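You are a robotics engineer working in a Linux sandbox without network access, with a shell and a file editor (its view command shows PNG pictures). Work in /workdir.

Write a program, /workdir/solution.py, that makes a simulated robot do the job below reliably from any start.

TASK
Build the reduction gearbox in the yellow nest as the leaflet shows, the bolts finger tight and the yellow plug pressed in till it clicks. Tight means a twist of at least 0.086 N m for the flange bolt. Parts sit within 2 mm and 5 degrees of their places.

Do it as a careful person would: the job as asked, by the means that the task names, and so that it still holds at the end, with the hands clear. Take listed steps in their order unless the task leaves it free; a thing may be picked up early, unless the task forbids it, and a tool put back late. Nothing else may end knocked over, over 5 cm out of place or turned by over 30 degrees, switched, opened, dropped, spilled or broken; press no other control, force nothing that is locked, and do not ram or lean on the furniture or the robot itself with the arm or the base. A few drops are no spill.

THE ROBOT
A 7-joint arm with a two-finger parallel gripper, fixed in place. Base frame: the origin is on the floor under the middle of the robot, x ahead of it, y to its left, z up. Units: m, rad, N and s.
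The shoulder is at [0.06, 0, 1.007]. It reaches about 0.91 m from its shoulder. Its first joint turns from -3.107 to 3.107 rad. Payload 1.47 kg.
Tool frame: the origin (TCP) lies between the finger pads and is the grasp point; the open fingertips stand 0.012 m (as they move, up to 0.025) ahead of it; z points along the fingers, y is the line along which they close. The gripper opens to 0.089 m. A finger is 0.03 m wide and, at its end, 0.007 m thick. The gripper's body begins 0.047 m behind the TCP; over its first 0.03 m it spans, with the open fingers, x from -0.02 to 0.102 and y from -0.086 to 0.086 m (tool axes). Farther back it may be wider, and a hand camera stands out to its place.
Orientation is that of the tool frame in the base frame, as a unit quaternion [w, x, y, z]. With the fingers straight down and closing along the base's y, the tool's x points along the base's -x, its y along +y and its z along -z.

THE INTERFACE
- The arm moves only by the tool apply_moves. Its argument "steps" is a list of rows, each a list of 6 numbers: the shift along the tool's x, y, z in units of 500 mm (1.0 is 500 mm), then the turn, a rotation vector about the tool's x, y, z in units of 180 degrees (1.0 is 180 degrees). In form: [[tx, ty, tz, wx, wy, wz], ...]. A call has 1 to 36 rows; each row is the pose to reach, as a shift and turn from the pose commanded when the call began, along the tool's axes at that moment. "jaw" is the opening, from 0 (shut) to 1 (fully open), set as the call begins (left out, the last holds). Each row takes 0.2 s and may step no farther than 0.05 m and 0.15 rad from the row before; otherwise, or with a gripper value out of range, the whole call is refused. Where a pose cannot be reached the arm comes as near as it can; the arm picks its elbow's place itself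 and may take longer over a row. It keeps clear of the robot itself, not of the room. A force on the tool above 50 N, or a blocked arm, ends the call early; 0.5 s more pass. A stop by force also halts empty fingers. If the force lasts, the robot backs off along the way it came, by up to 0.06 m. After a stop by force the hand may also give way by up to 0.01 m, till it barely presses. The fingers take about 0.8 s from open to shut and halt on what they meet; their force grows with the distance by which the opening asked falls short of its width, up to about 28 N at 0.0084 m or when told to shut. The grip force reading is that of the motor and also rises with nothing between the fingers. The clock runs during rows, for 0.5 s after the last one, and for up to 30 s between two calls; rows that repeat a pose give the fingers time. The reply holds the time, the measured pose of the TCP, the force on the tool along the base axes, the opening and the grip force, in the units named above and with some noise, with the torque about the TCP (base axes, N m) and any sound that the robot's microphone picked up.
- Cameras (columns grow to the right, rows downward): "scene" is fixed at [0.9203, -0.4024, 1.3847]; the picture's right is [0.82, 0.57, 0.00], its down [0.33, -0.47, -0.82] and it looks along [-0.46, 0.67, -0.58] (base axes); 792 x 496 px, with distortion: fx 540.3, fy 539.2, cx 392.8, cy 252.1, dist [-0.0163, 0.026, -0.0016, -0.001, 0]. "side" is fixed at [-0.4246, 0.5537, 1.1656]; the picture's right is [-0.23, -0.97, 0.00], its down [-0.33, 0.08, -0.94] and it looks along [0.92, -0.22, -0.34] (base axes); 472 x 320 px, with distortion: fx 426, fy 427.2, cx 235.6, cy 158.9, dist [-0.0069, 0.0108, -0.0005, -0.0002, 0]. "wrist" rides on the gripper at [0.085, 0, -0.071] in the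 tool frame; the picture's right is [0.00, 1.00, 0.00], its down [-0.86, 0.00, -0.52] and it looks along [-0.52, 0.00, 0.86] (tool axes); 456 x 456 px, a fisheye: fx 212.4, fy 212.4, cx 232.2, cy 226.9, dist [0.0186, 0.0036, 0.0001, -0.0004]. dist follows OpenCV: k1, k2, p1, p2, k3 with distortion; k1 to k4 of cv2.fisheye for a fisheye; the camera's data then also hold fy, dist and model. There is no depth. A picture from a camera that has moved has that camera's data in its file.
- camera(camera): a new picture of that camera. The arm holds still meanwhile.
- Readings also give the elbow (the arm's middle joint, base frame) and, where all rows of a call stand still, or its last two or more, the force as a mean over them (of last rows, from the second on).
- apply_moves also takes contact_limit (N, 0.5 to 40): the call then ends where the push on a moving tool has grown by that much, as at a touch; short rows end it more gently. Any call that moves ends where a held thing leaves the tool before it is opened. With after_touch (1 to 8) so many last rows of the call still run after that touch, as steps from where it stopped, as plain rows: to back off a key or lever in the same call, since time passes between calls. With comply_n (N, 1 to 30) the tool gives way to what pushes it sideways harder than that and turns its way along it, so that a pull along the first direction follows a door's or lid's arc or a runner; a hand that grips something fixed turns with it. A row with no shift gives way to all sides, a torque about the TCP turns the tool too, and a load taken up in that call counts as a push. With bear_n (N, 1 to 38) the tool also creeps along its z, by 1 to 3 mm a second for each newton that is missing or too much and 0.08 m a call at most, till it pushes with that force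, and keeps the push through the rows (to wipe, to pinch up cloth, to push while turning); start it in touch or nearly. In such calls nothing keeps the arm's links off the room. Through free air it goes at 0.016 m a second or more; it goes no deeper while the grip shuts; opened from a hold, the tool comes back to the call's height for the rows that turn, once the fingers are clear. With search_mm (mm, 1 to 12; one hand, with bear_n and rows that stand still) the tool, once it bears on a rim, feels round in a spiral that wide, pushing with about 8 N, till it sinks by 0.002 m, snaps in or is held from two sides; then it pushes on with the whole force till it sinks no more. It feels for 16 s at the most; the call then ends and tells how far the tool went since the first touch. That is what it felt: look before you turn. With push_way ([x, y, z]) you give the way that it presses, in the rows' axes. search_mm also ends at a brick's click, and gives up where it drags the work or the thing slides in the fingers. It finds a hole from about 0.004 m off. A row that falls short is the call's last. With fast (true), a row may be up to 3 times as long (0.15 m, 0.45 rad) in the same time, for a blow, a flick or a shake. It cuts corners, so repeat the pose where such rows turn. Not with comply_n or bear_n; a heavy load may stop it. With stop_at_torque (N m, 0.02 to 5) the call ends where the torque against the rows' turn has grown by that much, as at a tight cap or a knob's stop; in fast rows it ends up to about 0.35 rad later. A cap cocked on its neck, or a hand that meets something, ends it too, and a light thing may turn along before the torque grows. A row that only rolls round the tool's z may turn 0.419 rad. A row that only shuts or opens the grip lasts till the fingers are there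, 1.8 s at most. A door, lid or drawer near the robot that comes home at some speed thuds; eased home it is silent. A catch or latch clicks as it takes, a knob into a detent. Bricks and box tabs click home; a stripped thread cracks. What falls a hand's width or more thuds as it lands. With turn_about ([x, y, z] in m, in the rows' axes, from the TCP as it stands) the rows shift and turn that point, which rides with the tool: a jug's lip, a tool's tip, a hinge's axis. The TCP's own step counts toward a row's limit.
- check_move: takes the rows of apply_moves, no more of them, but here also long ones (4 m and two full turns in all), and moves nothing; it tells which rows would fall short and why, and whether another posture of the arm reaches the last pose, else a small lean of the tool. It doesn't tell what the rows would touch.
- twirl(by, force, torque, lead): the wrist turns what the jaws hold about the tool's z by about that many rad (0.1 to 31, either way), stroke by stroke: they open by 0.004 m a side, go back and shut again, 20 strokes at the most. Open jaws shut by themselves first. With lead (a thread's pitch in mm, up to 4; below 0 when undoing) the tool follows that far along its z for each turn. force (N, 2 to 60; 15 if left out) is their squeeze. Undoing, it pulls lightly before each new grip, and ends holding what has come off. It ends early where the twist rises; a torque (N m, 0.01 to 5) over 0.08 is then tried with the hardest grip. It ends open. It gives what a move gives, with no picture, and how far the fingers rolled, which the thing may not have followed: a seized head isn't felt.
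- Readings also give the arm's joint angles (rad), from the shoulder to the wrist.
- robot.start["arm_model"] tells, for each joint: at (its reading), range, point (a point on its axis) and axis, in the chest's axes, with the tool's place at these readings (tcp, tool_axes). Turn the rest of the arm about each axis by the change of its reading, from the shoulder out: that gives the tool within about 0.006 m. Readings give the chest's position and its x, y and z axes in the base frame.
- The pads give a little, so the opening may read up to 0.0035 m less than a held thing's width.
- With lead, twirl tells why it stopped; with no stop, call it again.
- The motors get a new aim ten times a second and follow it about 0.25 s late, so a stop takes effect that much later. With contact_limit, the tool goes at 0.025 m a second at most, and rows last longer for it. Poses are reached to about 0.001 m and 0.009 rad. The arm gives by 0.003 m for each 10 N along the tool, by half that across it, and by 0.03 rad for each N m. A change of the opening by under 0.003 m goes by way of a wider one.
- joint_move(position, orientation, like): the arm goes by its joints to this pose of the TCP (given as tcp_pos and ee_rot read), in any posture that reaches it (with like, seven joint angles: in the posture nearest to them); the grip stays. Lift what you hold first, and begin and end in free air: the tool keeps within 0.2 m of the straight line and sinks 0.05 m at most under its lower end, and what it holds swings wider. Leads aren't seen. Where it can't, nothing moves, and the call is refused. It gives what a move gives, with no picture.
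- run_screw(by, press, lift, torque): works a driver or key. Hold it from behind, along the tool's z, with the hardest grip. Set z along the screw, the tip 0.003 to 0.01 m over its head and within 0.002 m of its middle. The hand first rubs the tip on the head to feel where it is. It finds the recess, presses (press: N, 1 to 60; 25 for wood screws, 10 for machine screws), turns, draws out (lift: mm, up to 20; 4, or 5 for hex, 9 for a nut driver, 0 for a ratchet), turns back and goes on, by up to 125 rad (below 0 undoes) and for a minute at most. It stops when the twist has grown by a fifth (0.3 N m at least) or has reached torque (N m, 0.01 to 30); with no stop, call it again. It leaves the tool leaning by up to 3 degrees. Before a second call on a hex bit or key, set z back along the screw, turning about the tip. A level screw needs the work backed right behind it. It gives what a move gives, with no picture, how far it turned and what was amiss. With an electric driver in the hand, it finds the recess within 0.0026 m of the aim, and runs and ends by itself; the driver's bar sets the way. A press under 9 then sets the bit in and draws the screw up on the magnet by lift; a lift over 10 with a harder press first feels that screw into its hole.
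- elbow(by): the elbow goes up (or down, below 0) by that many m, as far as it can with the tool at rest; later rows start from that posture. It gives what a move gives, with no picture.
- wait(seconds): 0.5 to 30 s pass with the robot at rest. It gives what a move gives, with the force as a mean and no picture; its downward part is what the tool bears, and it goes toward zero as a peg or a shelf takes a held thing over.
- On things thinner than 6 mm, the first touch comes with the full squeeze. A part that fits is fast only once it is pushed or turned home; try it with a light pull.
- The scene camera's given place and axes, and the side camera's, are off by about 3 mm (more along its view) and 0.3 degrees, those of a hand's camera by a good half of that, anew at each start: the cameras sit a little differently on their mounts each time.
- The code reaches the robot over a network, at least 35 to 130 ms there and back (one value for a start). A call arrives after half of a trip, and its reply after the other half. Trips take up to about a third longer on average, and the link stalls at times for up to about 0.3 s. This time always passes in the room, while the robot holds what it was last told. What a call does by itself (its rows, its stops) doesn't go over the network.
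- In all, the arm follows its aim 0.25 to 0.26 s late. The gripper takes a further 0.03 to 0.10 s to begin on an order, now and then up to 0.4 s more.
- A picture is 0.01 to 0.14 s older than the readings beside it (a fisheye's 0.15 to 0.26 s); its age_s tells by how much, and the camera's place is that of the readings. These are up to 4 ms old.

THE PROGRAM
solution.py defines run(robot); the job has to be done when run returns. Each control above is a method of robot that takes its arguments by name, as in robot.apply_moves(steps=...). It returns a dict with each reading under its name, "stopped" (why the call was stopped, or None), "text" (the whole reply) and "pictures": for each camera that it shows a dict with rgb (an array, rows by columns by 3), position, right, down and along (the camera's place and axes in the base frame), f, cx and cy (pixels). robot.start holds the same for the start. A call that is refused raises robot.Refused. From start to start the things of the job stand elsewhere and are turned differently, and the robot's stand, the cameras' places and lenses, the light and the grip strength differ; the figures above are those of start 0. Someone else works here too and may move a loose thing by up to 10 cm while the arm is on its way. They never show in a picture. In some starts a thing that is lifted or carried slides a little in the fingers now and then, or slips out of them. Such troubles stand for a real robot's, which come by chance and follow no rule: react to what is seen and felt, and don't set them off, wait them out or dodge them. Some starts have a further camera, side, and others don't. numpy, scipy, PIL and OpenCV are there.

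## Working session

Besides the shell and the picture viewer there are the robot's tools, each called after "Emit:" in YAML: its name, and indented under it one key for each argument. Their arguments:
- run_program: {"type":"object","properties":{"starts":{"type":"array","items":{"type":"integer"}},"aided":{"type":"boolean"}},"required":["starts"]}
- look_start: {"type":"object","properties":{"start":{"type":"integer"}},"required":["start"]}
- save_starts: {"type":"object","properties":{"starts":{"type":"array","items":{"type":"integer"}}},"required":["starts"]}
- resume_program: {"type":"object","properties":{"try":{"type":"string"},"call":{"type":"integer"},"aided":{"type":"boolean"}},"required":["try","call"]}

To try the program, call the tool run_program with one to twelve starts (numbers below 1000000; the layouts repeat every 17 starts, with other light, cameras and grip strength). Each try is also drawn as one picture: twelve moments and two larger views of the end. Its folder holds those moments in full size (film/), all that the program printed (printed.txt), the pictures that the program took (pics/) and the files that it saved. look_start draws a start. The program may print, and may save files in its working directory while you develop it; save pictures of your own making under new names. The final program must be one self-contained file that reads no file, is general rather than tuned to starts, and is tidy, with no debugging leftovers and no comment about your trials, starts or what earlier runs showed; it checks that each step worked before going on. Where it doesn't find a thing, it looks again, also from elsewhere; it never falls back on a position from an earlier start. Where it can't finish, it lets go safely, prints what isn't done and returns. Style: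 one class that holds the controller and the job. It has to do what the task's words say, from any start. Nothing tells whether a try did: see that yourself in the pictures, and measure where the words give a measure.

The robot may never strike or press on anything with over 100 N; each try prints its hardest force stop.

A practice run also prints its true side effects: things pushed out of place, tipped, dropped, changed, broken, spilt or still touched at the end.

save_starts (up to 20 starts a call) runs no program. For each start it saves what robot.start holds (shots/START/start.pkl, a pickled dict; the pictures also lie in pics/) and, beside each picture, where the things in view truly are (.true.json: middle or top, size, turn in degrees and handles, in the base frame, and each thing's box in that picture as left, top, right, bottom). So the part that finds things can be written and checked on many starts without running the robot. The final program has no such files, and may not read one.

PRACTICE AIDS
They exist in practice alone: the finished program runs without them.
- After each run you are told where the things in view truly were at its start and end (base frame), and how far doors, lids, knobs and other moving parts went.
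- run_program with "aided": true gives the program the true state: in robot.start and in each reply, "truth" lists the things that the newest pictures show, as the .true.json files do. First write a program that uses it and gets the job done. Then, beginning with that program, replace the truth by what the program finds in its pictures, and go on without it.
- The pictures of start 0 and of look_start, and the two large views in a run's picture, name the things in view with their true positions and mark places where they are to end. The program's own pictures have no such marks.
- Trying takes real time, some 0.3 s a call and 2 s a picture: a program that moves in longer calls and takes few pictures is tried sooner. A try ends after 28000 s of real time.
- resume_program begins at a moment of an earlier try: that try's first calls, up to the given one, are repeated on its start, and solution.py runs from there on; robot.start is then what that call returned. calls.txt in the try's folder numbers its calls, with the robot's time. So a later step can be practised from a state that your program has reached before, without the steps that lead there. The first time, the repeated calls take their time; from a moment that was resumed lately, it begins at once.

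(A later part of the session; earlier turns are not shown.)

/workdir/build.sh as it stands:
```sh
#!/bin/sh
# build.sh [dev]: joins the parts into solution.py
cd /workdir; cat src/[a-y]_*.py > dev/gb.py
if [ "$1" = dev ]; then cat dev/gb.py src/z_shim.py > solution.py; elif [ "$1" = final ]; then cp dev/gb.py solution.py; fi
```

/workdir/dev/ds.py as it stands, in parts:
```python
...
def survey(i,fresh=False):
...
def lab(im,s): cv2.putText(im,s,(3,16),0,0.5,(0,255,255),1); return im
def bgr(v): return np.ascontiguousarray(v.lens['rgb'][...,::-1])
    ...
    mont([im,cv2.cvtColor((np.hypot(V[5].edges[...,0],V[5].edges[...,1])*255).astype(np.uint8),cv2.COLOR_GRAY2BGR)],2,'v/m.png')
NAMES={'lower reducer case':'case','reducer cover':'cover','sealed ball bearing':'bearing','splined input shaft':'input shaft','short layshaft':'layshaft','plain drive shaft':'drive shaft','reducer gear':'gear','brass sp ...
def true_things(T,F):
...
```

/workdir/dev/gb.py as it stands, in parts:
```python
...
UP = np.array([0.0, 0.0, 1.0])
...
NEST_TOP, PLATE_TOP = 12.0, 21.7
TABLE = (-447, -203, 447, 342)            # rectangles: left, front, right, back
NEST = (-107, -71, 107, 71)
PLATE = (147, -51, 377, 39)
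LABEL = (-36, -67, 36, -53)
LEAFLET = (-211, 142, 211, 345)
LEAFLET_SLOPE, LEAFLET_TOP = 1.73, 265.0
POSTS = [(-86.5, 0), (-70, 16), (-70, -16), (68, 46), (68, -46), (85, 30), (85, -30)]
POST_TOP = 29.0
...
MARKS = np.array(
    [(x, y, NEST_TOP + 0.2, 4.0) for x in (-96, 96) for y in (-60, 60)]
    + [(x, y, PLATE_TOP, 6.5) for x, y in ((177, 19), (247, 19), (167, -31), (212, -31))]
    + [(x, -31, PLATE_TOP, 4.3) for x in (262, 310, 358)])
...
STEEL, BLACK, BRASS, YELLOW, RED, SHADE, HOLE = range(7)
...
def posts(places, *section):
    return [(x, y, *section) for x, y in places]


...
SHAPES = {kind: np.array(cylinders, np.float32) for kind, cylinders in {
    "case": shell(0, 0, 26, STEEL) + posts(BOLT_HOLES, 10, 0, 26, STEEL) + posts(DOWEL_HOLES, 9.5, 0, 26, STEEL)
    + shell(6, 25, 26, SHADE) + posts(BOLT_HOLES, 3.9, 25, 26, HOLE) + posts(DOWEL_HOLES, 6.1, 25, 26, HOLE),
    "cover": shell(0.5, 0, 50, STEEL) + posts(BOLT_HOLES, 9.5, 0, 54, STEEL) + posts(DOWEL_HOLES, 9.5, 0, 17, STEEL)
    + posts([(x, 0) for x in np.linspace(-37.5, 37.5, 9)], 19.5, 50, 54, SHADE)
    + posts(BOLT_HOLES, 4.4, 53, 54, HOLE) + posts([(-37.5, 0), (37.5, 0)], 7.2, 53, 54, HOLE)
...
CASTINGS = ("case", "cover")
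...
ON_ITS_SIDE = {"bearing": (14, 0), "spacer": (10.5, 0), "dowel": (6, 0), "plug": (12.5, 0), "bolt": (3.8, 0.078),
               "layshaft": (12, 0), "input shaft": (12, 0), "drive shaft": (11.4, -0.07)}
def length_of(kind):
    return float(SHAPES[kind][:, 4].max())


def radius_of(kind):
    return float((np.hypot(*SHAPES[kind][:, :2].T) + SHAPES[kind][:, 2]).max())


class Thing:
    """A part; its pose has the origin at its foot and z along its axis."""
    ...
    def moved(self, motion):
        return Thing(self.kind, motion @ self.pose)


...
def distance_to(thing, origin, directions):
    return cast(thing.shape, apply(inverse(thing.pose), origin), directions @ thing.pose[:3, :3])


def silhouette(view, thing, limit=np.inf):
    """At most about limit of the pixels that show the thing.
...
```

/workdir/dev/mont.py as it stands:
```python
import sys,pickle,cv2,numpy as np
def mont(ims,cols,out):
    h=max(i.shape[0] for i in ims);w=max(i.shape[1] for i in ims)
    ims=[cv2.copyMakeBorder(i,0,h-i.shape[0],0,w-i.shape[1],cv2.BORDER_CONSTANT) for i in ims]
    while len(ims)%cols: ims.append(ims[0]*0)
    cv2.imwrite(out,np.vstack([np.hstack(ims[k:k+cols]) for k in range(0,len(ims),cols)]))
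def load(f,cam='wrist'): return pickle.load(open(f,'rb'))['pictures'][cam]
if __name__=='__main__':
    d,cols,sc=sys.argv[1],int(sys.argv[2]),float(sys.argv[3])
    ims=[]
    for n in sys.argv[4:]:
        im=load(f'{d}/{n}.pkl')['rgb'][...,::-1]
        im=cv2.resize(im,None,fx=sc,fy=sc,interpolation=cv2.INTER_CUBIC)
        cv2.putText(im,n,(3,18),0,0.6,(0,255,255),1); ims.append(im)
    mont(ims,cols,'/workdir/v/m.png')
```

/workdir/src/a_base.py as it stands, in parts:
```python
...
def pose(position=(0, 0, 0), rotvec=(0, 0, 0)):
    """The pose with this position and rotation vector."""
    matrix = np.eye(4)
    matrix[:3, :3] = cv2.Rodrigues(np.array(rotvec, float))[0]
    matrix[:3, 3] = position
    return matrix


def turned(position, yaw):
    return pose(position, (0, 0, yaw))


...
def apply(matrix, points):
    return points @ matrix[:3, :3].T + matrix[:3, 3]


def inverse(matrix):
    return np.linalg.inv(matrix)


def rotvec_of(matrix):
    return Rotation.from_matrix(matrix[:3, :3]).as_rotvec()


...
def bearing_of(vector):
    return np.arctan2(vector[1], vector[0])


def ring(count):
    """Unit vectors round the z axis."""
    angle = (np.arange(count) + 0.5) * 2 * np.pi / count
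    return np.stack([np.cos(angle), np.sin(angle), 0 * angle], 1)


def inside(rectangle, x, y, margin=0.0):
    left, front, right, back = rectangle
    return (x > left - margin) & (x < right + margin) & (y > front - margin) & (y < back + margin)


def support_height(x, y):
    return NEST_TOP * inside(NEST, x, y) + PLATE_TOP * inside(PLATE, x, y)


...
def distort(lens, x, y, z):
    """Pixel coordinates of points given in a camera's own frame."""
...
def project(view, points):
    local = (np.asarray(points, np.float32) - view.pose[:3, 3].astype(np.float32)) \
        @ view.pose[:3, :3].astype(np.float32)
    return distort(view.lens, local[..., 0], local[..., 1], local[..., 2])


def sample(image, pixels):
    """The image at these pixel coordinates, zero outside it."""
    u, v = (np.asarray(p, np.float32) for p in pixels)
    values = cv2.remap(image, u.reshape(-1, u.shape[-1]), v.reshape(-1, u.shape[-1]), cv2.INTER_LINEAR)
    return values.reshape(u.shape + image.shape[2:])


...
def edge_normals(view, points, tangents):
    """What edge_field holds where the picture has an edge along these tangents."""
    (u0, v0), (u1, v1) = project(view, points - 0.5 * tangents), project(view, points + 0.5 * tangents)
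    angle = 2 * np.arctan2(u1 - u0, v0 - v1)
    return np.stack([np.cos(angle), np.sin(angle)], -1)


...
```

View /workdir/v/m.png

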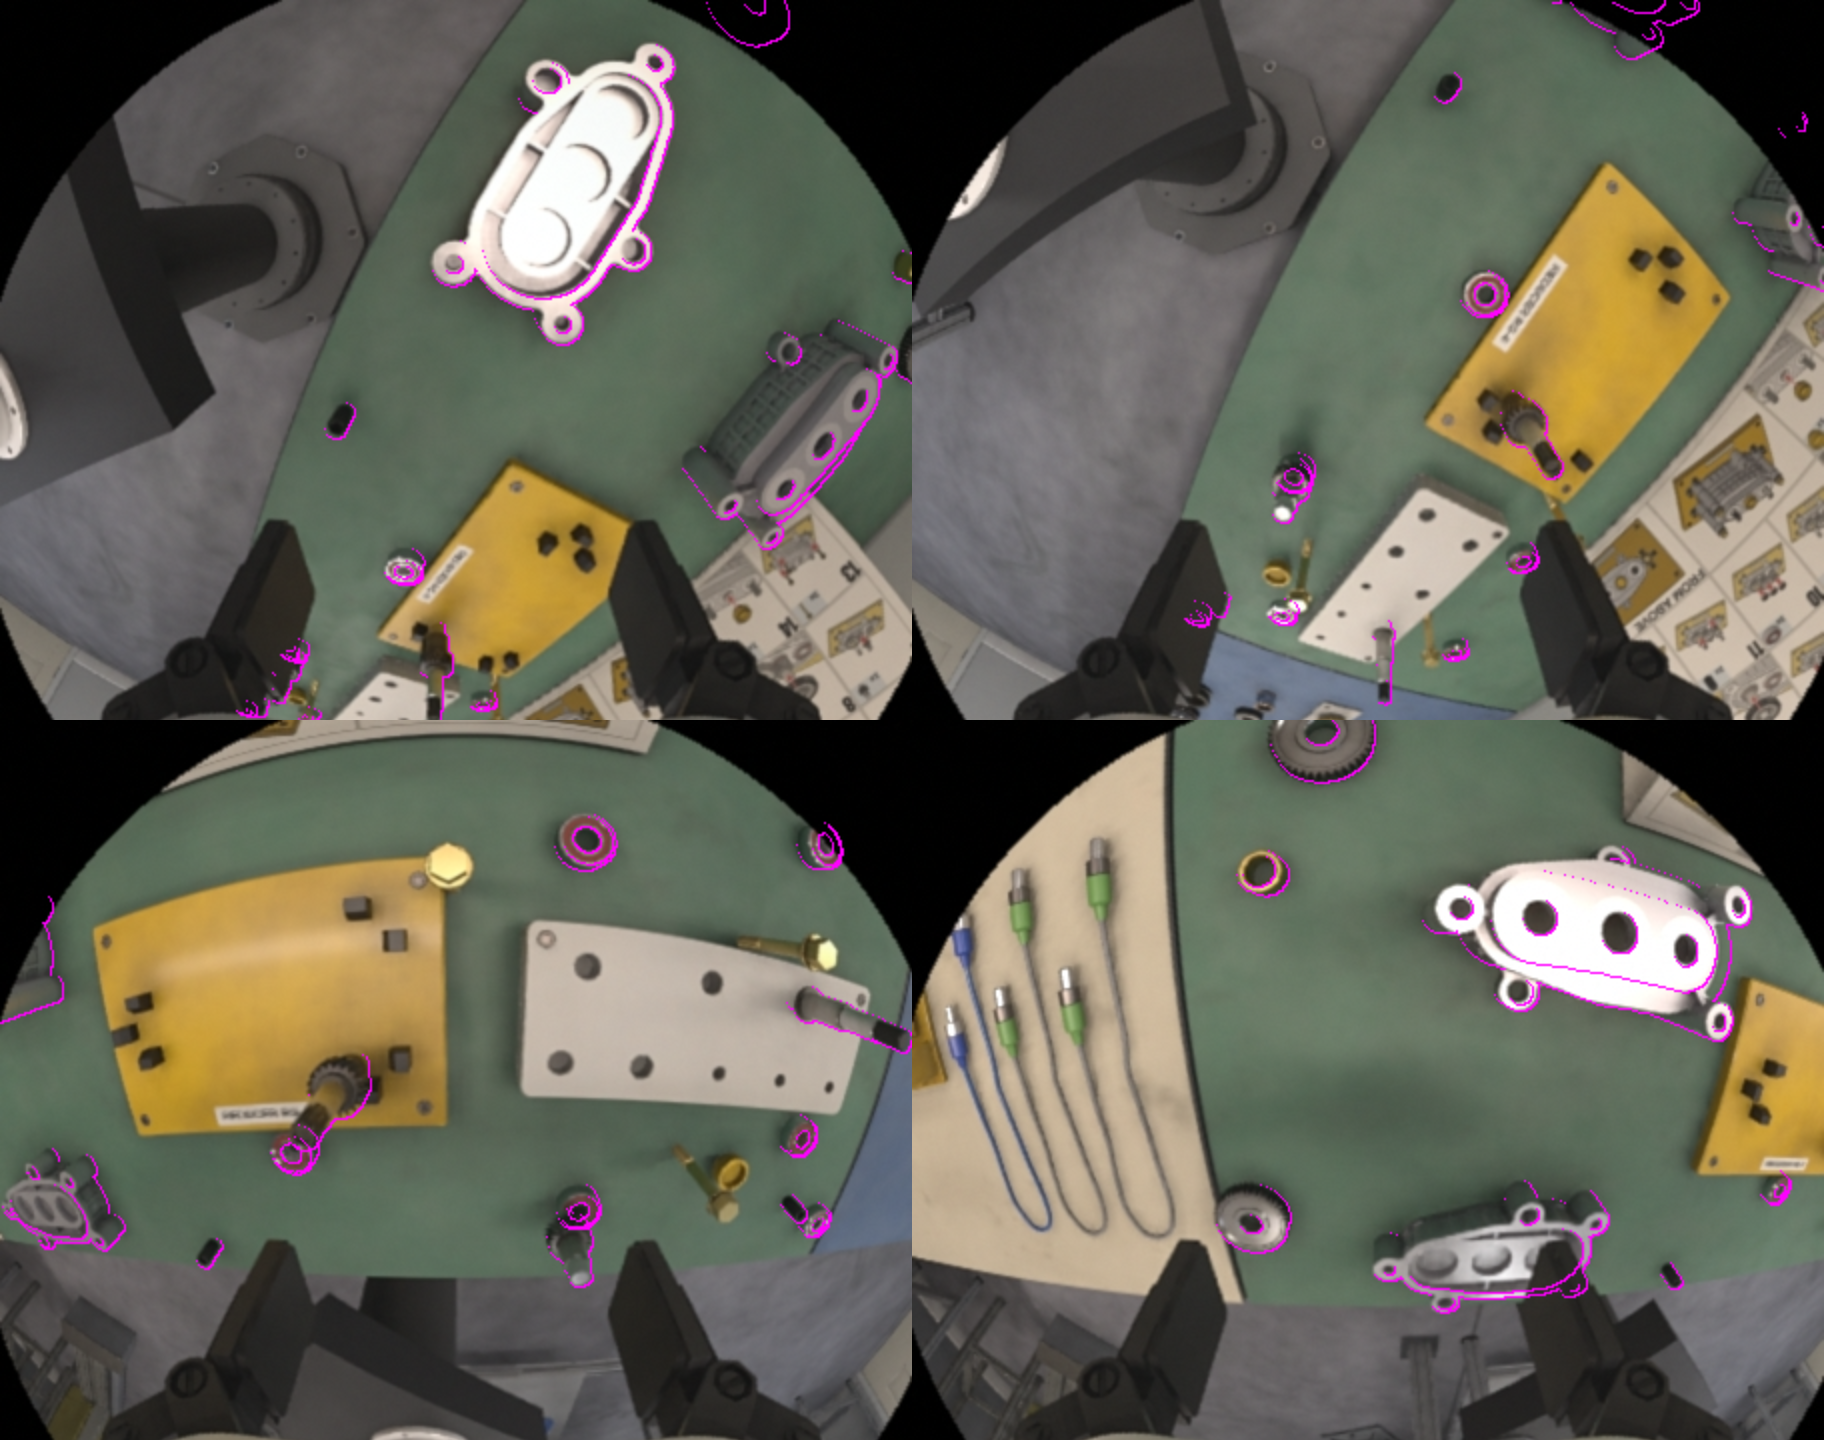

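```bash
cd /workdir; cat > src/c_vision.py <<'E'

# --------------------------------------------------------------- seeing parts

TABLE_TINT = np.array([-0.18, -0.15])     # log(red / green) and log(blue / green) of the table
FIXTURES = [SimpleNamespace(pose=np.eye(4), shape=np.array([(*cylinder, HOLE)], np.float32)) for cylinder in
            posts(POSTS, 7.2, NEST_TOP, POST_TOP - 1) + posts([(155.5, 31), (368.5, 31)], 4.5, 21, PLATE_TOP)
            + posts([(317, 19)], 7, 21, PLATE_TOP) + [(x, y, radius + 0.5, z - 1, z) for x, y, z, radius in MARKS]]


def ramp(value, start, end):
    return ((value - start) / (end - start)).clip(0, 1)


def covered_by(view, things, margin):
    """Mask of the pixels that the things cover, widened by a margin."""
    mask = np.zeros_like(view.mask)
    for thing in things:
        rows, columns, _, _, _ = silhouette(view, thing)
        mask[rows, columns] = 1
    return cv2.dilate(mask, cv2.getStructuringElement(cv2.MORPH_ELLIPSE, (2 * margin + 1,) * 2))


def backgrounds(view):
    """Masks of the plain surfaces in the picture: table, nest, plate and the two side tables."""
    directions = view.rays @ view.pose[:3, :3].T.astype(np.float32)
    slopes = directions[..., :2] / np.minimum(directions[..., 2:], -1e-3)
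    east, north, above = (float(value) for value in view.pose[:3, 3])

    def within(rectangle, *heights):
        return np.any([inside(rectangle, east + slopes[..., 0] * (z - above), north + slopes[..., 1] * (z - above))
                       for z in map(float, heights)], 0)

    left, front, right, back = TABLE
    leaflet = np.any([within((LEAFLET[0], LEAFLET[1] + z / LEAFLET_SLOPE, *LEAFLET[2:]), z)
                      for z in np.arange(0, min(LEAFLET_TOP, above - 1), 12.0).tolist()], 0)
    plate = within(PLATE, *np.linspace(0, PLATE_TOP, 5))
    nest = within(NEST, *np.linspace(0, NEST_TOP, 4))
    masks = [within(TABLE, 0) & ~plate & ~nest, nest & ~plate & ~within(LABEL, NEST_TOP), within(PLATE, PLATE_TOP),
             within((left - 200, front, left - 7, back), 0), within((right + 7, front, right + 200, back), 0) & ~plate]
    return [cv2.erode((mask & ~leaflet).astype(np.uint8), np.ones((3, 3))) > 0 for mask in masks]


def add_cues(view, known=()):
    """Rates each pixel, per colour, from -1 (plain surface) over 0 (can't tell) to 1 or more (a part)."""
    logs = np.log(cv2.GaussianBlur(view.lens["rgb"].astype(np.float32), (0, 0), 0.5) + 6)
    tint, light = logs[..., ::2] - logs[..., 1:2], logs.mean(2)
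    usable = (view.mask > 0) & (covered_by(view, FIXTURES, 1) == 0)
    bare = usable & (covered_by(view, known, 2) == 0)
    odd, level, rated = np.zeros_like(light), np.zeros_like(light), np.zeros_like(usable)
    balance, table_light = np.zeros(2, np.float32), np.median(light[usable])
    for index, mask in enumerate(backgrounds(view)):
        if (mask & bare).sum() < 300:
            continue
        usual_tint, usual_light = np.median(tint[mask & bare], 0), np.median(light[mask & bare])
        odd[mask] = np.linalg.norm(tint[mask] - usual_tint, axis=1) / (0.03 + 0.26 * np.linalg.norm(usual_tint))
        level[mask] = light[mask] - usual_light
        rated |= mask & usable
        if index == 0:
            balance, table_light = (usual_tint - TABLE_TINT).astype(np.float32), usual_light
    plain = (rated & bare & (odd < 0.6) & (abs(level) < 0.45)).astype(np.float32)
    level -= cv2.blur(level * plain, (41, 41)) / (cv2.blur(plain, (41, 41)) + 0.02)
    presence = (2 * ramp(np.sqrt(odd ** 2 + (level / 0.33) ** 2), 0.45, 1.45) - 1) * rated
    red, blue = np.moveaxis(tint - balance, 2, 0)
    dark, golden = ramp(light - table_light, -0.4, -0.9), ramp(blue, -0.22, -0.38)
    ruddy = ramp(red, 0.12, 0.24) * (1 - golden)
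    steel = 1 - 0.9 * golden * (1 - dark) - 0.6 * ruddy
    likeness = [steel, 1.4 * dark - 0.1, 0.3 + 0.9 * golden, 1.6 * ramp(blue, -0.45, -0.85) - 0.1,
                0.3 + 1.7 * ruddy, steel]
    view.cues = np.stack([np.where(presence > 0, presence * like, presence) for like in likeness]
                         + [0 * presence, presence]).astype(np.float32)


def without(view, things):
    """The view with all evidence of these things taken out."""
    keep = (1 - covered_by(view, things, 2)).astype(np.float32)
    return SimpleNamespace(**{**vars(view), "cues": view.cues * keep, "edges": view.edges * keep[..., None]})


def outline(view, thing, occluders):
    """The visible edges of the thing, as points and the short strokes that they stand for."""
    eye = apply(inverse(thing.pose), view.pose[:3, 3])
    spacing = 3.0 if thing.kind in CASTINGS else 2.0
    points, strokes, owners = [], [], []
    for index, (x, y, radius, bottom, top, _) in enumerate(thing.shape):
        around = ring(int(2 * np.pi * radius / spacing))
        for z in (bottom, top):
            points.append((x, y, z) + radius * around)
            strokes.append(spacing * np.cross(UP, around))
        towards = eye[:2] - (x, y)
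        heights = np.arange(bottom + spacing / 2, top, spacing)[:, None]
        for side in (-1, 1):
            angle = bearing_of(towards) + side * np.arccos(min(1, radius / np.hypot(*towards)))
            points.append((x + radius * np.cos(angle), y + radius * np.sin(angle), 0) + heights * UP)
            strokes.append(spacing * UP + 0 * heights)
        owners += [index] * (2 * len(around) + 2 * len(heights))
    points, strokes, owner = np.vstack(points), np.vstack(strokes), thing.shape[owners]
    x, y, radius, bottom, top, colour = thing.shape.T
    merged = (np.hypot(points[:, :1] - x, points[:, 1:2] - y) < radius - 0.05) & (owner[:, 5:] == colour) \
        & (points[:, 2:] >= bottom) & (points[:, 2:] <= top) & ((owner[:, :1] != x) | (owner[:, 1:2] != y))
    points, strokes = apply(thing.pose, points[~merged.any(1)]), strokes[~merged.any(1)] @ thing.pose[:3, :3].T
    sight = points - view.pose[:3, 3]
    distance = np.linalg.norm(sight, axis=1)
    visible = sample(view.edges, project(view, points))[:, 2] > 0.99
    for other in [thing, *occluders]:
        visible &= distance_to(other, view.pose[:3, 3], sight / distance[:, None])[0] > distance - 0.8
    return points[visible], strokes[visible]


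def nearest_views(views, point, count):
    """The views, so many at most, that show this point from closest."""
    showing = [view for view in views if sample(view.mask, project(view, point[None]))[0]
               and (point - view.pose[:3, 3]) @ view.pose[:3, 2] > 0]
    return sorted(showing, key=lambda view: np.linalg.norm(view.pose[:3, 3] - point))[:count]


class Evidence:
    """What some views say for a thing, and for slightly moved copies of it."""

    def __init__(self, views, thing, occluders=(), area_weight=1.0):
        self.samples, self.area_weight = [], area_weight
        self.area, self.edge = 1e-6, 1e-6
        for view in views:
            points, strokes = outline(view, thing, occluders)
            if len(points) < 3:
                continue
            ends = np.array(project(view, points + strokes / 2)) - project(view, points - strokes / 2)
            lengths = np.hypot(*ends)
            normals = (edge_normals(view, points, strokes) * lengths[:, None]).astype(np.float32)
            rows, columns, patch, colours, size = silhouette(view, thing, 300 if area_weight else 1)
            self.samples.append((view, np.vstack([points, patch]).astype(np.float32), normals, colours, size))
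            self.edge += lengths.sum()
            if area_weight:
                self.area += size * ((view.cues[-1, rows, columns] != 0) & (colours != HOLE)).sum()

    def sums(self, motions):
        """For each motion, the evidence of colour and that of edges, in pixels."""
        area, edge = np.zeros(len(motions)), np.zeros(len(motions))
        for view, points, normals, colours, size in self.samples:
            matrix = (inverse(view.pose) @ motions).astype(np.float32)
            local = matrix[:, :3, :3] @ points.T + matrix[:, :3, 3:]
            u, v = distort(view.lens, local[:, 0], local[:, 1], local[:, 2])
            count, (rows, columns) = len(normals), view.mask.shape
            edge += sample(view.edges, (u[:, :count], v[:, :count]))[..., :2].reshape(len(u), -1) @ normals.ravel()
            if self.area_weight and len(colours):
                pixels = u[:, count:], v[:, count:].clip(0, rows - 1) + rows * colours
                area += size * sample(view.cues.reshape(-1, columns), pixels).sum(1)
        return area, edge

    def scores(self, motions):
        area, edge = self.sums(motions)
        return self.area_weight * area + 2 * (edge - 0.2 * self.edge)


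def fit(views, thing, spread, axes=None, occluders=(), area_weight=1.0, trials=60, passes=2):
    """Moves the thing to where the views show it best.

    spread is how far it may be off, as a shift along and a turn about each of the axes.
    The result carries its score, and how well colour and edges agree (1 is fully).
    """
    random = np.random.default_rng(0)
    spread = np.array(spread, float)
    for _ in range(passes):
        evidence = Evidence(views, thing, occluders, area_weight)
        pivot = np.eye(4) if axes is None else axes.copy()
        pivot[:3, 3] = thing.centre
        best, deviation = np.zeros(6), spread
        for _ in range(5):
            steps = best + deviation * random.standard_normal((trials, 6)) * (np.arange(trials) > 0)[:, None]
            motions = np.tile(np.eye(4), (trials, 1, 1))
            motions[:, :3, :3], motions[:, :3, 3] = Rotation.from_rotvec(steps[:, 3:]).as_matrix(), steps[:, :3]
            motions = pivot @ motions @ inverse(pivot)
            order = np.argsort(-evidence.scores(motions))
            best = steps[order[0]]
            deviation = 0.2 * deviation + 0.8 * np.sqrt(((steps[order[1:7]] - best) ** 2).mean(0))
        thing, spread = thing.moved(motions[order[0]]), spread / 3
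    area, edge = evidence.sums(motions[order[:1]])
    thing.score, thing.seen = evidence.scores(motions[order[:1]])[0], evidence.edge
    thing.colour, thing.edges = area[0] / evidence.area, edge[0] / evidence.edge
    return thing


def surface_points(kind, spacing):
    """Points all over a part, with their colours."""
    points, colours = [], []
    for x, y, radius, bottom, top, colour in SHAPES[kind]:
        for z in np.linspace(bottom, top, int((top - bottom) / spacing) + 2):
            for circle in np.arange(radius, 0, -spacing) if z in (bottom, top) else [radius]:
                points.append((x, y, z) + circle * ring(max(3, int(2 * np.pi * circle / spacing))))
                colours += [colour] * len(points[-1])
    return np.vstack(points), np.array(colours)


def resting_poses(kind):
    """The ways a part may rest at the origin of a level surface."""
    if kind in CASTINGS:
        return [turned((0, 0, 0), yaw) for yaw in np.radians(np.arange(0, 360, 10))]
    poses = [np.eye(4)]
    if kind == "drive shaft":
        poses.append(pose((0, 0, -11.7)))                     # in its hole in the plate
    if kind.endswith("shaft"):
        poses.append(pose((0, 0, 8)))                         # on top of a flat part
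    if kind in ("plug", "bolt"):
        poses.append(pose((0, 0, length_of(kind)), (np.pi, 0, 0)))
    if kind in ON_ITS_SIDE:
        height, slope = ON_ITS_SIDE[kind]
        lying = pose((-length_of(kind) / 2, 0, height), (0, np.pi / 2 - slope, 0))
        poses += [turned((0, 0, 0), yaw) @ lying for yaw in np.radians(np.arange(0, 360, 15))]
    return poses


def templates(kind):
    """Resting poses, with points inside the part in each, their colours and the volume of each point."""
    random = np.random.default_rng(0)
    x, y, radius, bottom, top, colour = SHAPES[kind].T
    low, high = np.array([(x - radius).min(), (y - radius).min(), 0]), \
        np.array([(x + radius).max(), (y + radius).max(), top.max()])
    points = random.uniform(low, high, (1500, 3))
    within = (np.hypot(points[:, :1] - x, points[:, 1:2] - y) < radius) & (points[:, 2:] > bottom) \
        & (points[:, 2:] < top)
    colours = colour[(within * np.arange(len(x))).argmax(1)].astype(int)
    solid = np.flatnonzero(within.any(1) & (colours != HOLE))
    chosen = solid[:120 if kind in CASTINGS else 60]
    poses = resting_poses(kind)
    return poses, np.array([apply(place, points[chosen]) for place in poses]), colours[chosen], \
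        np.prod(high - low) * len(solid) / len(points) / len(chosen)


TEMPLATES = {kind: templates(kind) for kind in SHAPES}


def occupancy(views, points, channels):
    """How strongly the views agree that these points lie inside something, for each channel of cues."""
    total, weight = 0.0, 0.15
    for view in views:
        pixels = project(view, points)
        nearness = np.minimum(2, 280.0 ** 2 / ((points - view.pose[:3, 3].astype(np.float32)) ** 2).sum(-1))
        cues = np.stack([sample(view.cues[channel], pixels) for channel in [-1, *channels]])
        total = total + nearness * (cues[1:] + 0.5 * cues[1:].clip(None, 0))
        weight = weight + nearness * abs(cues[0])
    return total / weight


def guesses(views, spot, kinds):
    """The likeliest resting parts of these kinds that would cover the spot."""
    step, rise = 3.0, 5.0
    span = int(max(max(radius_of(kind), length_of(kind) / 2) for kind in kinds) * 2 / step) + 8
    line = np.arange(-span, span + 1, dtype=np.float32) * step
    z, y, x = np.meshgrid(np.arange(2.5, 105, rise, dtype=np.float32), line + spot[1], line + spot[0], indexing="ij")
    volume = occupancy(views, np.stack([x, y, z], -1).astype(np.float32), range(RED + 1))
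    volume = volume[[*range(RED + 1), STEEL]]
    found = []
    for kind in kinds:
        poses, points, colours, size = TEMPLATES[kind]
        extent = max(radius_of(kind), length_of(kind) / 2)
        near = int(extent / step) + 2
        rows, columns = np.mgrid[-near:near + 1, -near:near + 1][:, ::near // 20 + 1, ::near // 20 + 1].reshape(2, -1)
        seeds = np.column_stack([spot[0] + columns * step, spot[1] + rows * step, 0 * rows])
        seeds[:, 2] = support_height(seeds[:, 0], seeds[:, 1])
        rated = []
        for place, inner in zip(poses, points):
            cells = np.round(inner[:, :2] / step).astype(int) + span
            covering = np.hypot(columns[:, None] * step + inner[:, 0], rows[:, None] * step + inner[:, 1]).min(1) < 12
            layers = ((seeds[covering, 2:] + inner[:, 2]) / rise).astype(int).clip(0, len(z) - 1)
            sums = size * volume[colours, layers, rows[covering, None] + cells[:, 1],
                                 columns[covering, None] + cells[:, 0]].sum(1)
            thing = Thing(kind, pose(seeds[covering][sums.argmax()]) @ place)
            thing.score, thing.colour = sums.max(), sums.max() / size / len(inner)
            rated.append(thing)
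        distinct = []
        for thing in sorted(rated, key=lambda thing: -thing.score):
            if thing.colour > 0.1 and all(np.linalg.norm(rotvec_of(inverse(thing.pose) @ other.pose)) > 0.8
                                          for other in distinct):
                distinct.append(thing)
        found += distinct[:2]
    return sorted(found, key=lambda thing: -thing.score * thing.colour)[:8]


def freedom(thing, shift):
    """How a resting part may be off from where it was thought to be."""
    upright = abs(thing.pose[2, 2]) > 0.9 and thing.kind not in CASTINGS
    return shift, shift, 0, 0, 0, 0 if upright else shift / max(radius_of(thing.kind), length_of(thing.kind) / 2) * 1.5


def unexplained(views):
    """A map of the bench that is high where something stands on it, with its x and y."""
    x, y = np.meshgrid(np.arange(TABLE[0] - 60, TABLE[2] + 60, 3.0), np.arange(TABLE[1], TABLE[3], 3.0))
    points = np.dstack([x, y, support_height(x, y) + 6]).astype(np.float32)
    return cv2.GaussianBlur(occupancy(views, points, [-1])[0].clip(0), (0, 0), 2.0), x, y


def detect(views, known, wanted):
    """Finds loose parts, at most as many of each kind as wanted, beside the known ones."""
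    views = [without(view, known) for view in views]
    wanted, found, barren = dict(wanted), [], []
    while any(wanted.values()) and len(barren) < 14:
        strength, x, y = unexplained(views)
        strength += cv2.GaussianBlur(strength, (0, 0), 6.0)
        for spot in barren:
            strength[np.hypot(x - spot[0], y - spot[1]) < 20] = 0
        strength[abs(x) > TABLE[2] + 15] *= 0.25
        peak = strength.argmax()
        if strength.flat[peak] < 0.05:
            break
        spot = np.array([x.flat[peak], y.flat[peak], 10])
        near = nearest_views(views, spot, 5)
        rivals = guesses(near, spot, [kind for kind in wanted if wanted[kind]]) if near else []
        rivals = sorted((fit(near, thing, freedom(thing, 2.5), passes=1) for thing in rivals),
                        key=lambda thing: -thing.score)
        rivals = [fit(near, thing, freedom(thing, 1.0), passes=1) for thing in rivals[:3]]
        best = max(rivals, key=lambda thing: thing.score, default=None)
        if DEBUG: DEBUG(spot, strength.flat[peak], rivals)
        if best is None or best.colour < 0.3 or best.edges < 0.25:
            barren.append(spot)
            continue
        found.append(best)
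        wanted[best.kind] -= 1
        views = [without(view, [best]) for view in views]
    return found
DEBUG=None
E
./build.sh
cat > dev/t25.py <<'E'
from ds import *
out=[]
for i,k in ((8,5),(8,1),(15,3),(10,6)):
    F,m,V=survey(i); v=V[k]; t=time.time(); add_cues(v); print(time.time()-t)
    out.append(bgr(v)[:370])
    for c in (-1,BRASS,RED):
        q=v.cues[c]; out.append((np.dstack([(-q).clip(0,1)*.6,q.clip(0,1),(q/1.3).clip(0,1)])*255).astype(np.uint8)[:370])
mont(out,4,'v/m.png')
E
python3 dev/t25.py
```

```text
0.31641459465026855
0.1272904872894287
0.1332714557647705
0.10409379005432129
```

View /workdir/v/m.png

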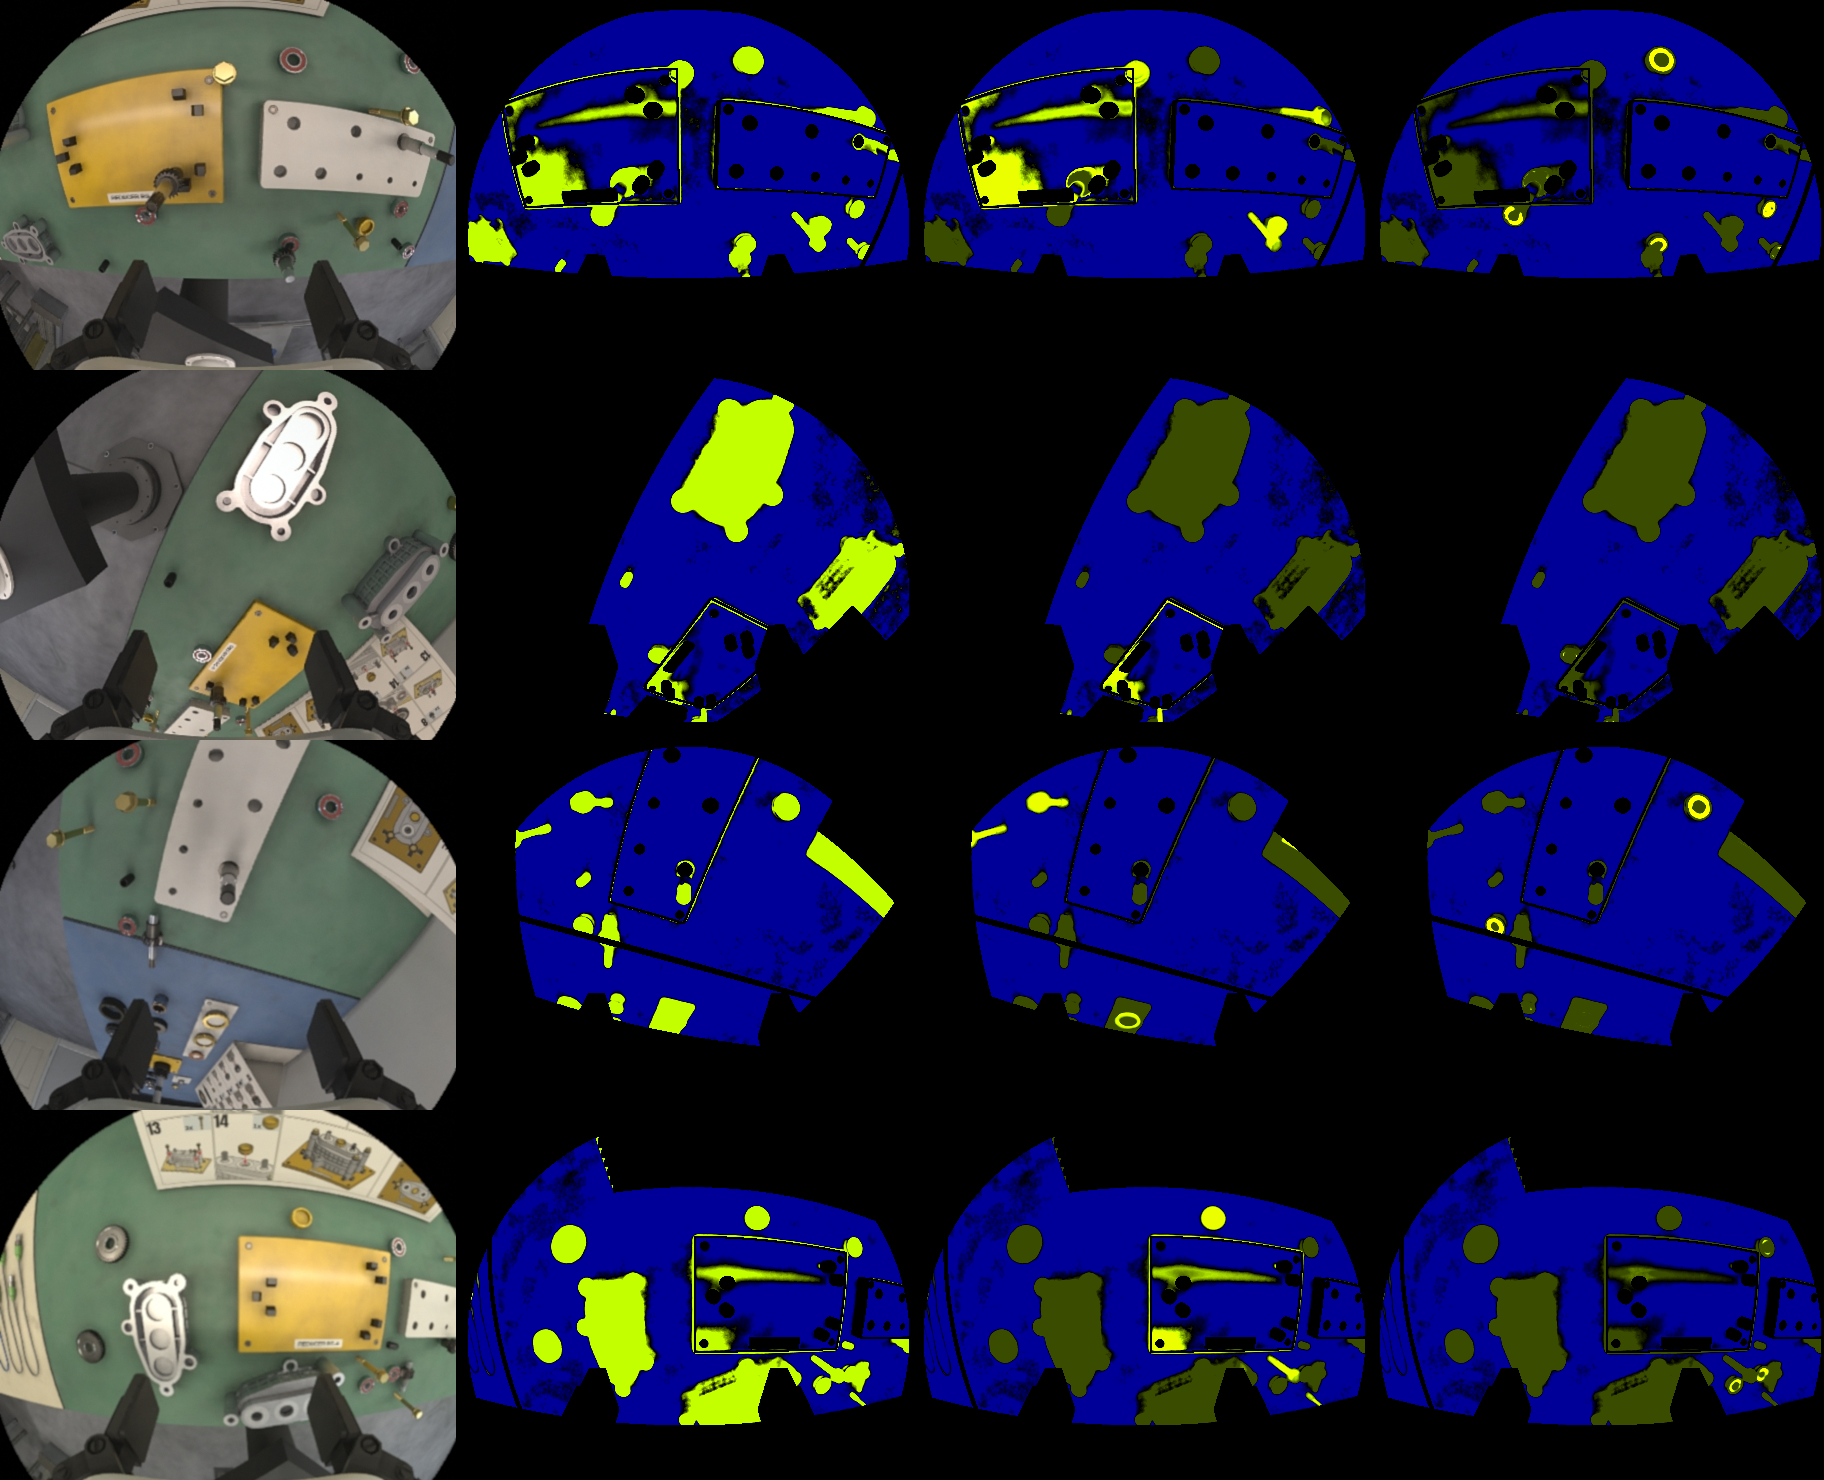

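```bash
cd /workdir; cat > dev/t26.py <<'E'
from ds import *
def ortho(v,P):
    px=project(v,P); d=np.linalg.norm(P-v.pose[:3,3],axis=2)
    return sample(v.lens['rgb'],px).astype(np.float32),sample(v.mask,px)/d**6
out=[]
for i in range(17):
    F,m,V=survey(i); A=0;W=0;s=1.25
    x,z=np.meshgrid(np.arange(-280,280,s),np.arange(270,-30,-s)); P=np.dstack([x,144+z/1.73,z])
    for v in V:
        im,w=ortho(v,P); A=A+im*w[...,None]; W=W+w
    im=(A/(W[...,None]+1e-30)).astype(np.uint8)[...,::-1].copy()
    f=lambda x,y:(int(round((x+280)/s)),int(round((270-y)/s)))
    cv2.rectangle(im,f(-211,0),f(211,265),(0,0,255),1); out.append(lab(im,str(i)))
mont(out,4,'v/m.png')
E
python3 dev/t26.py
```

```text
(no output)
```

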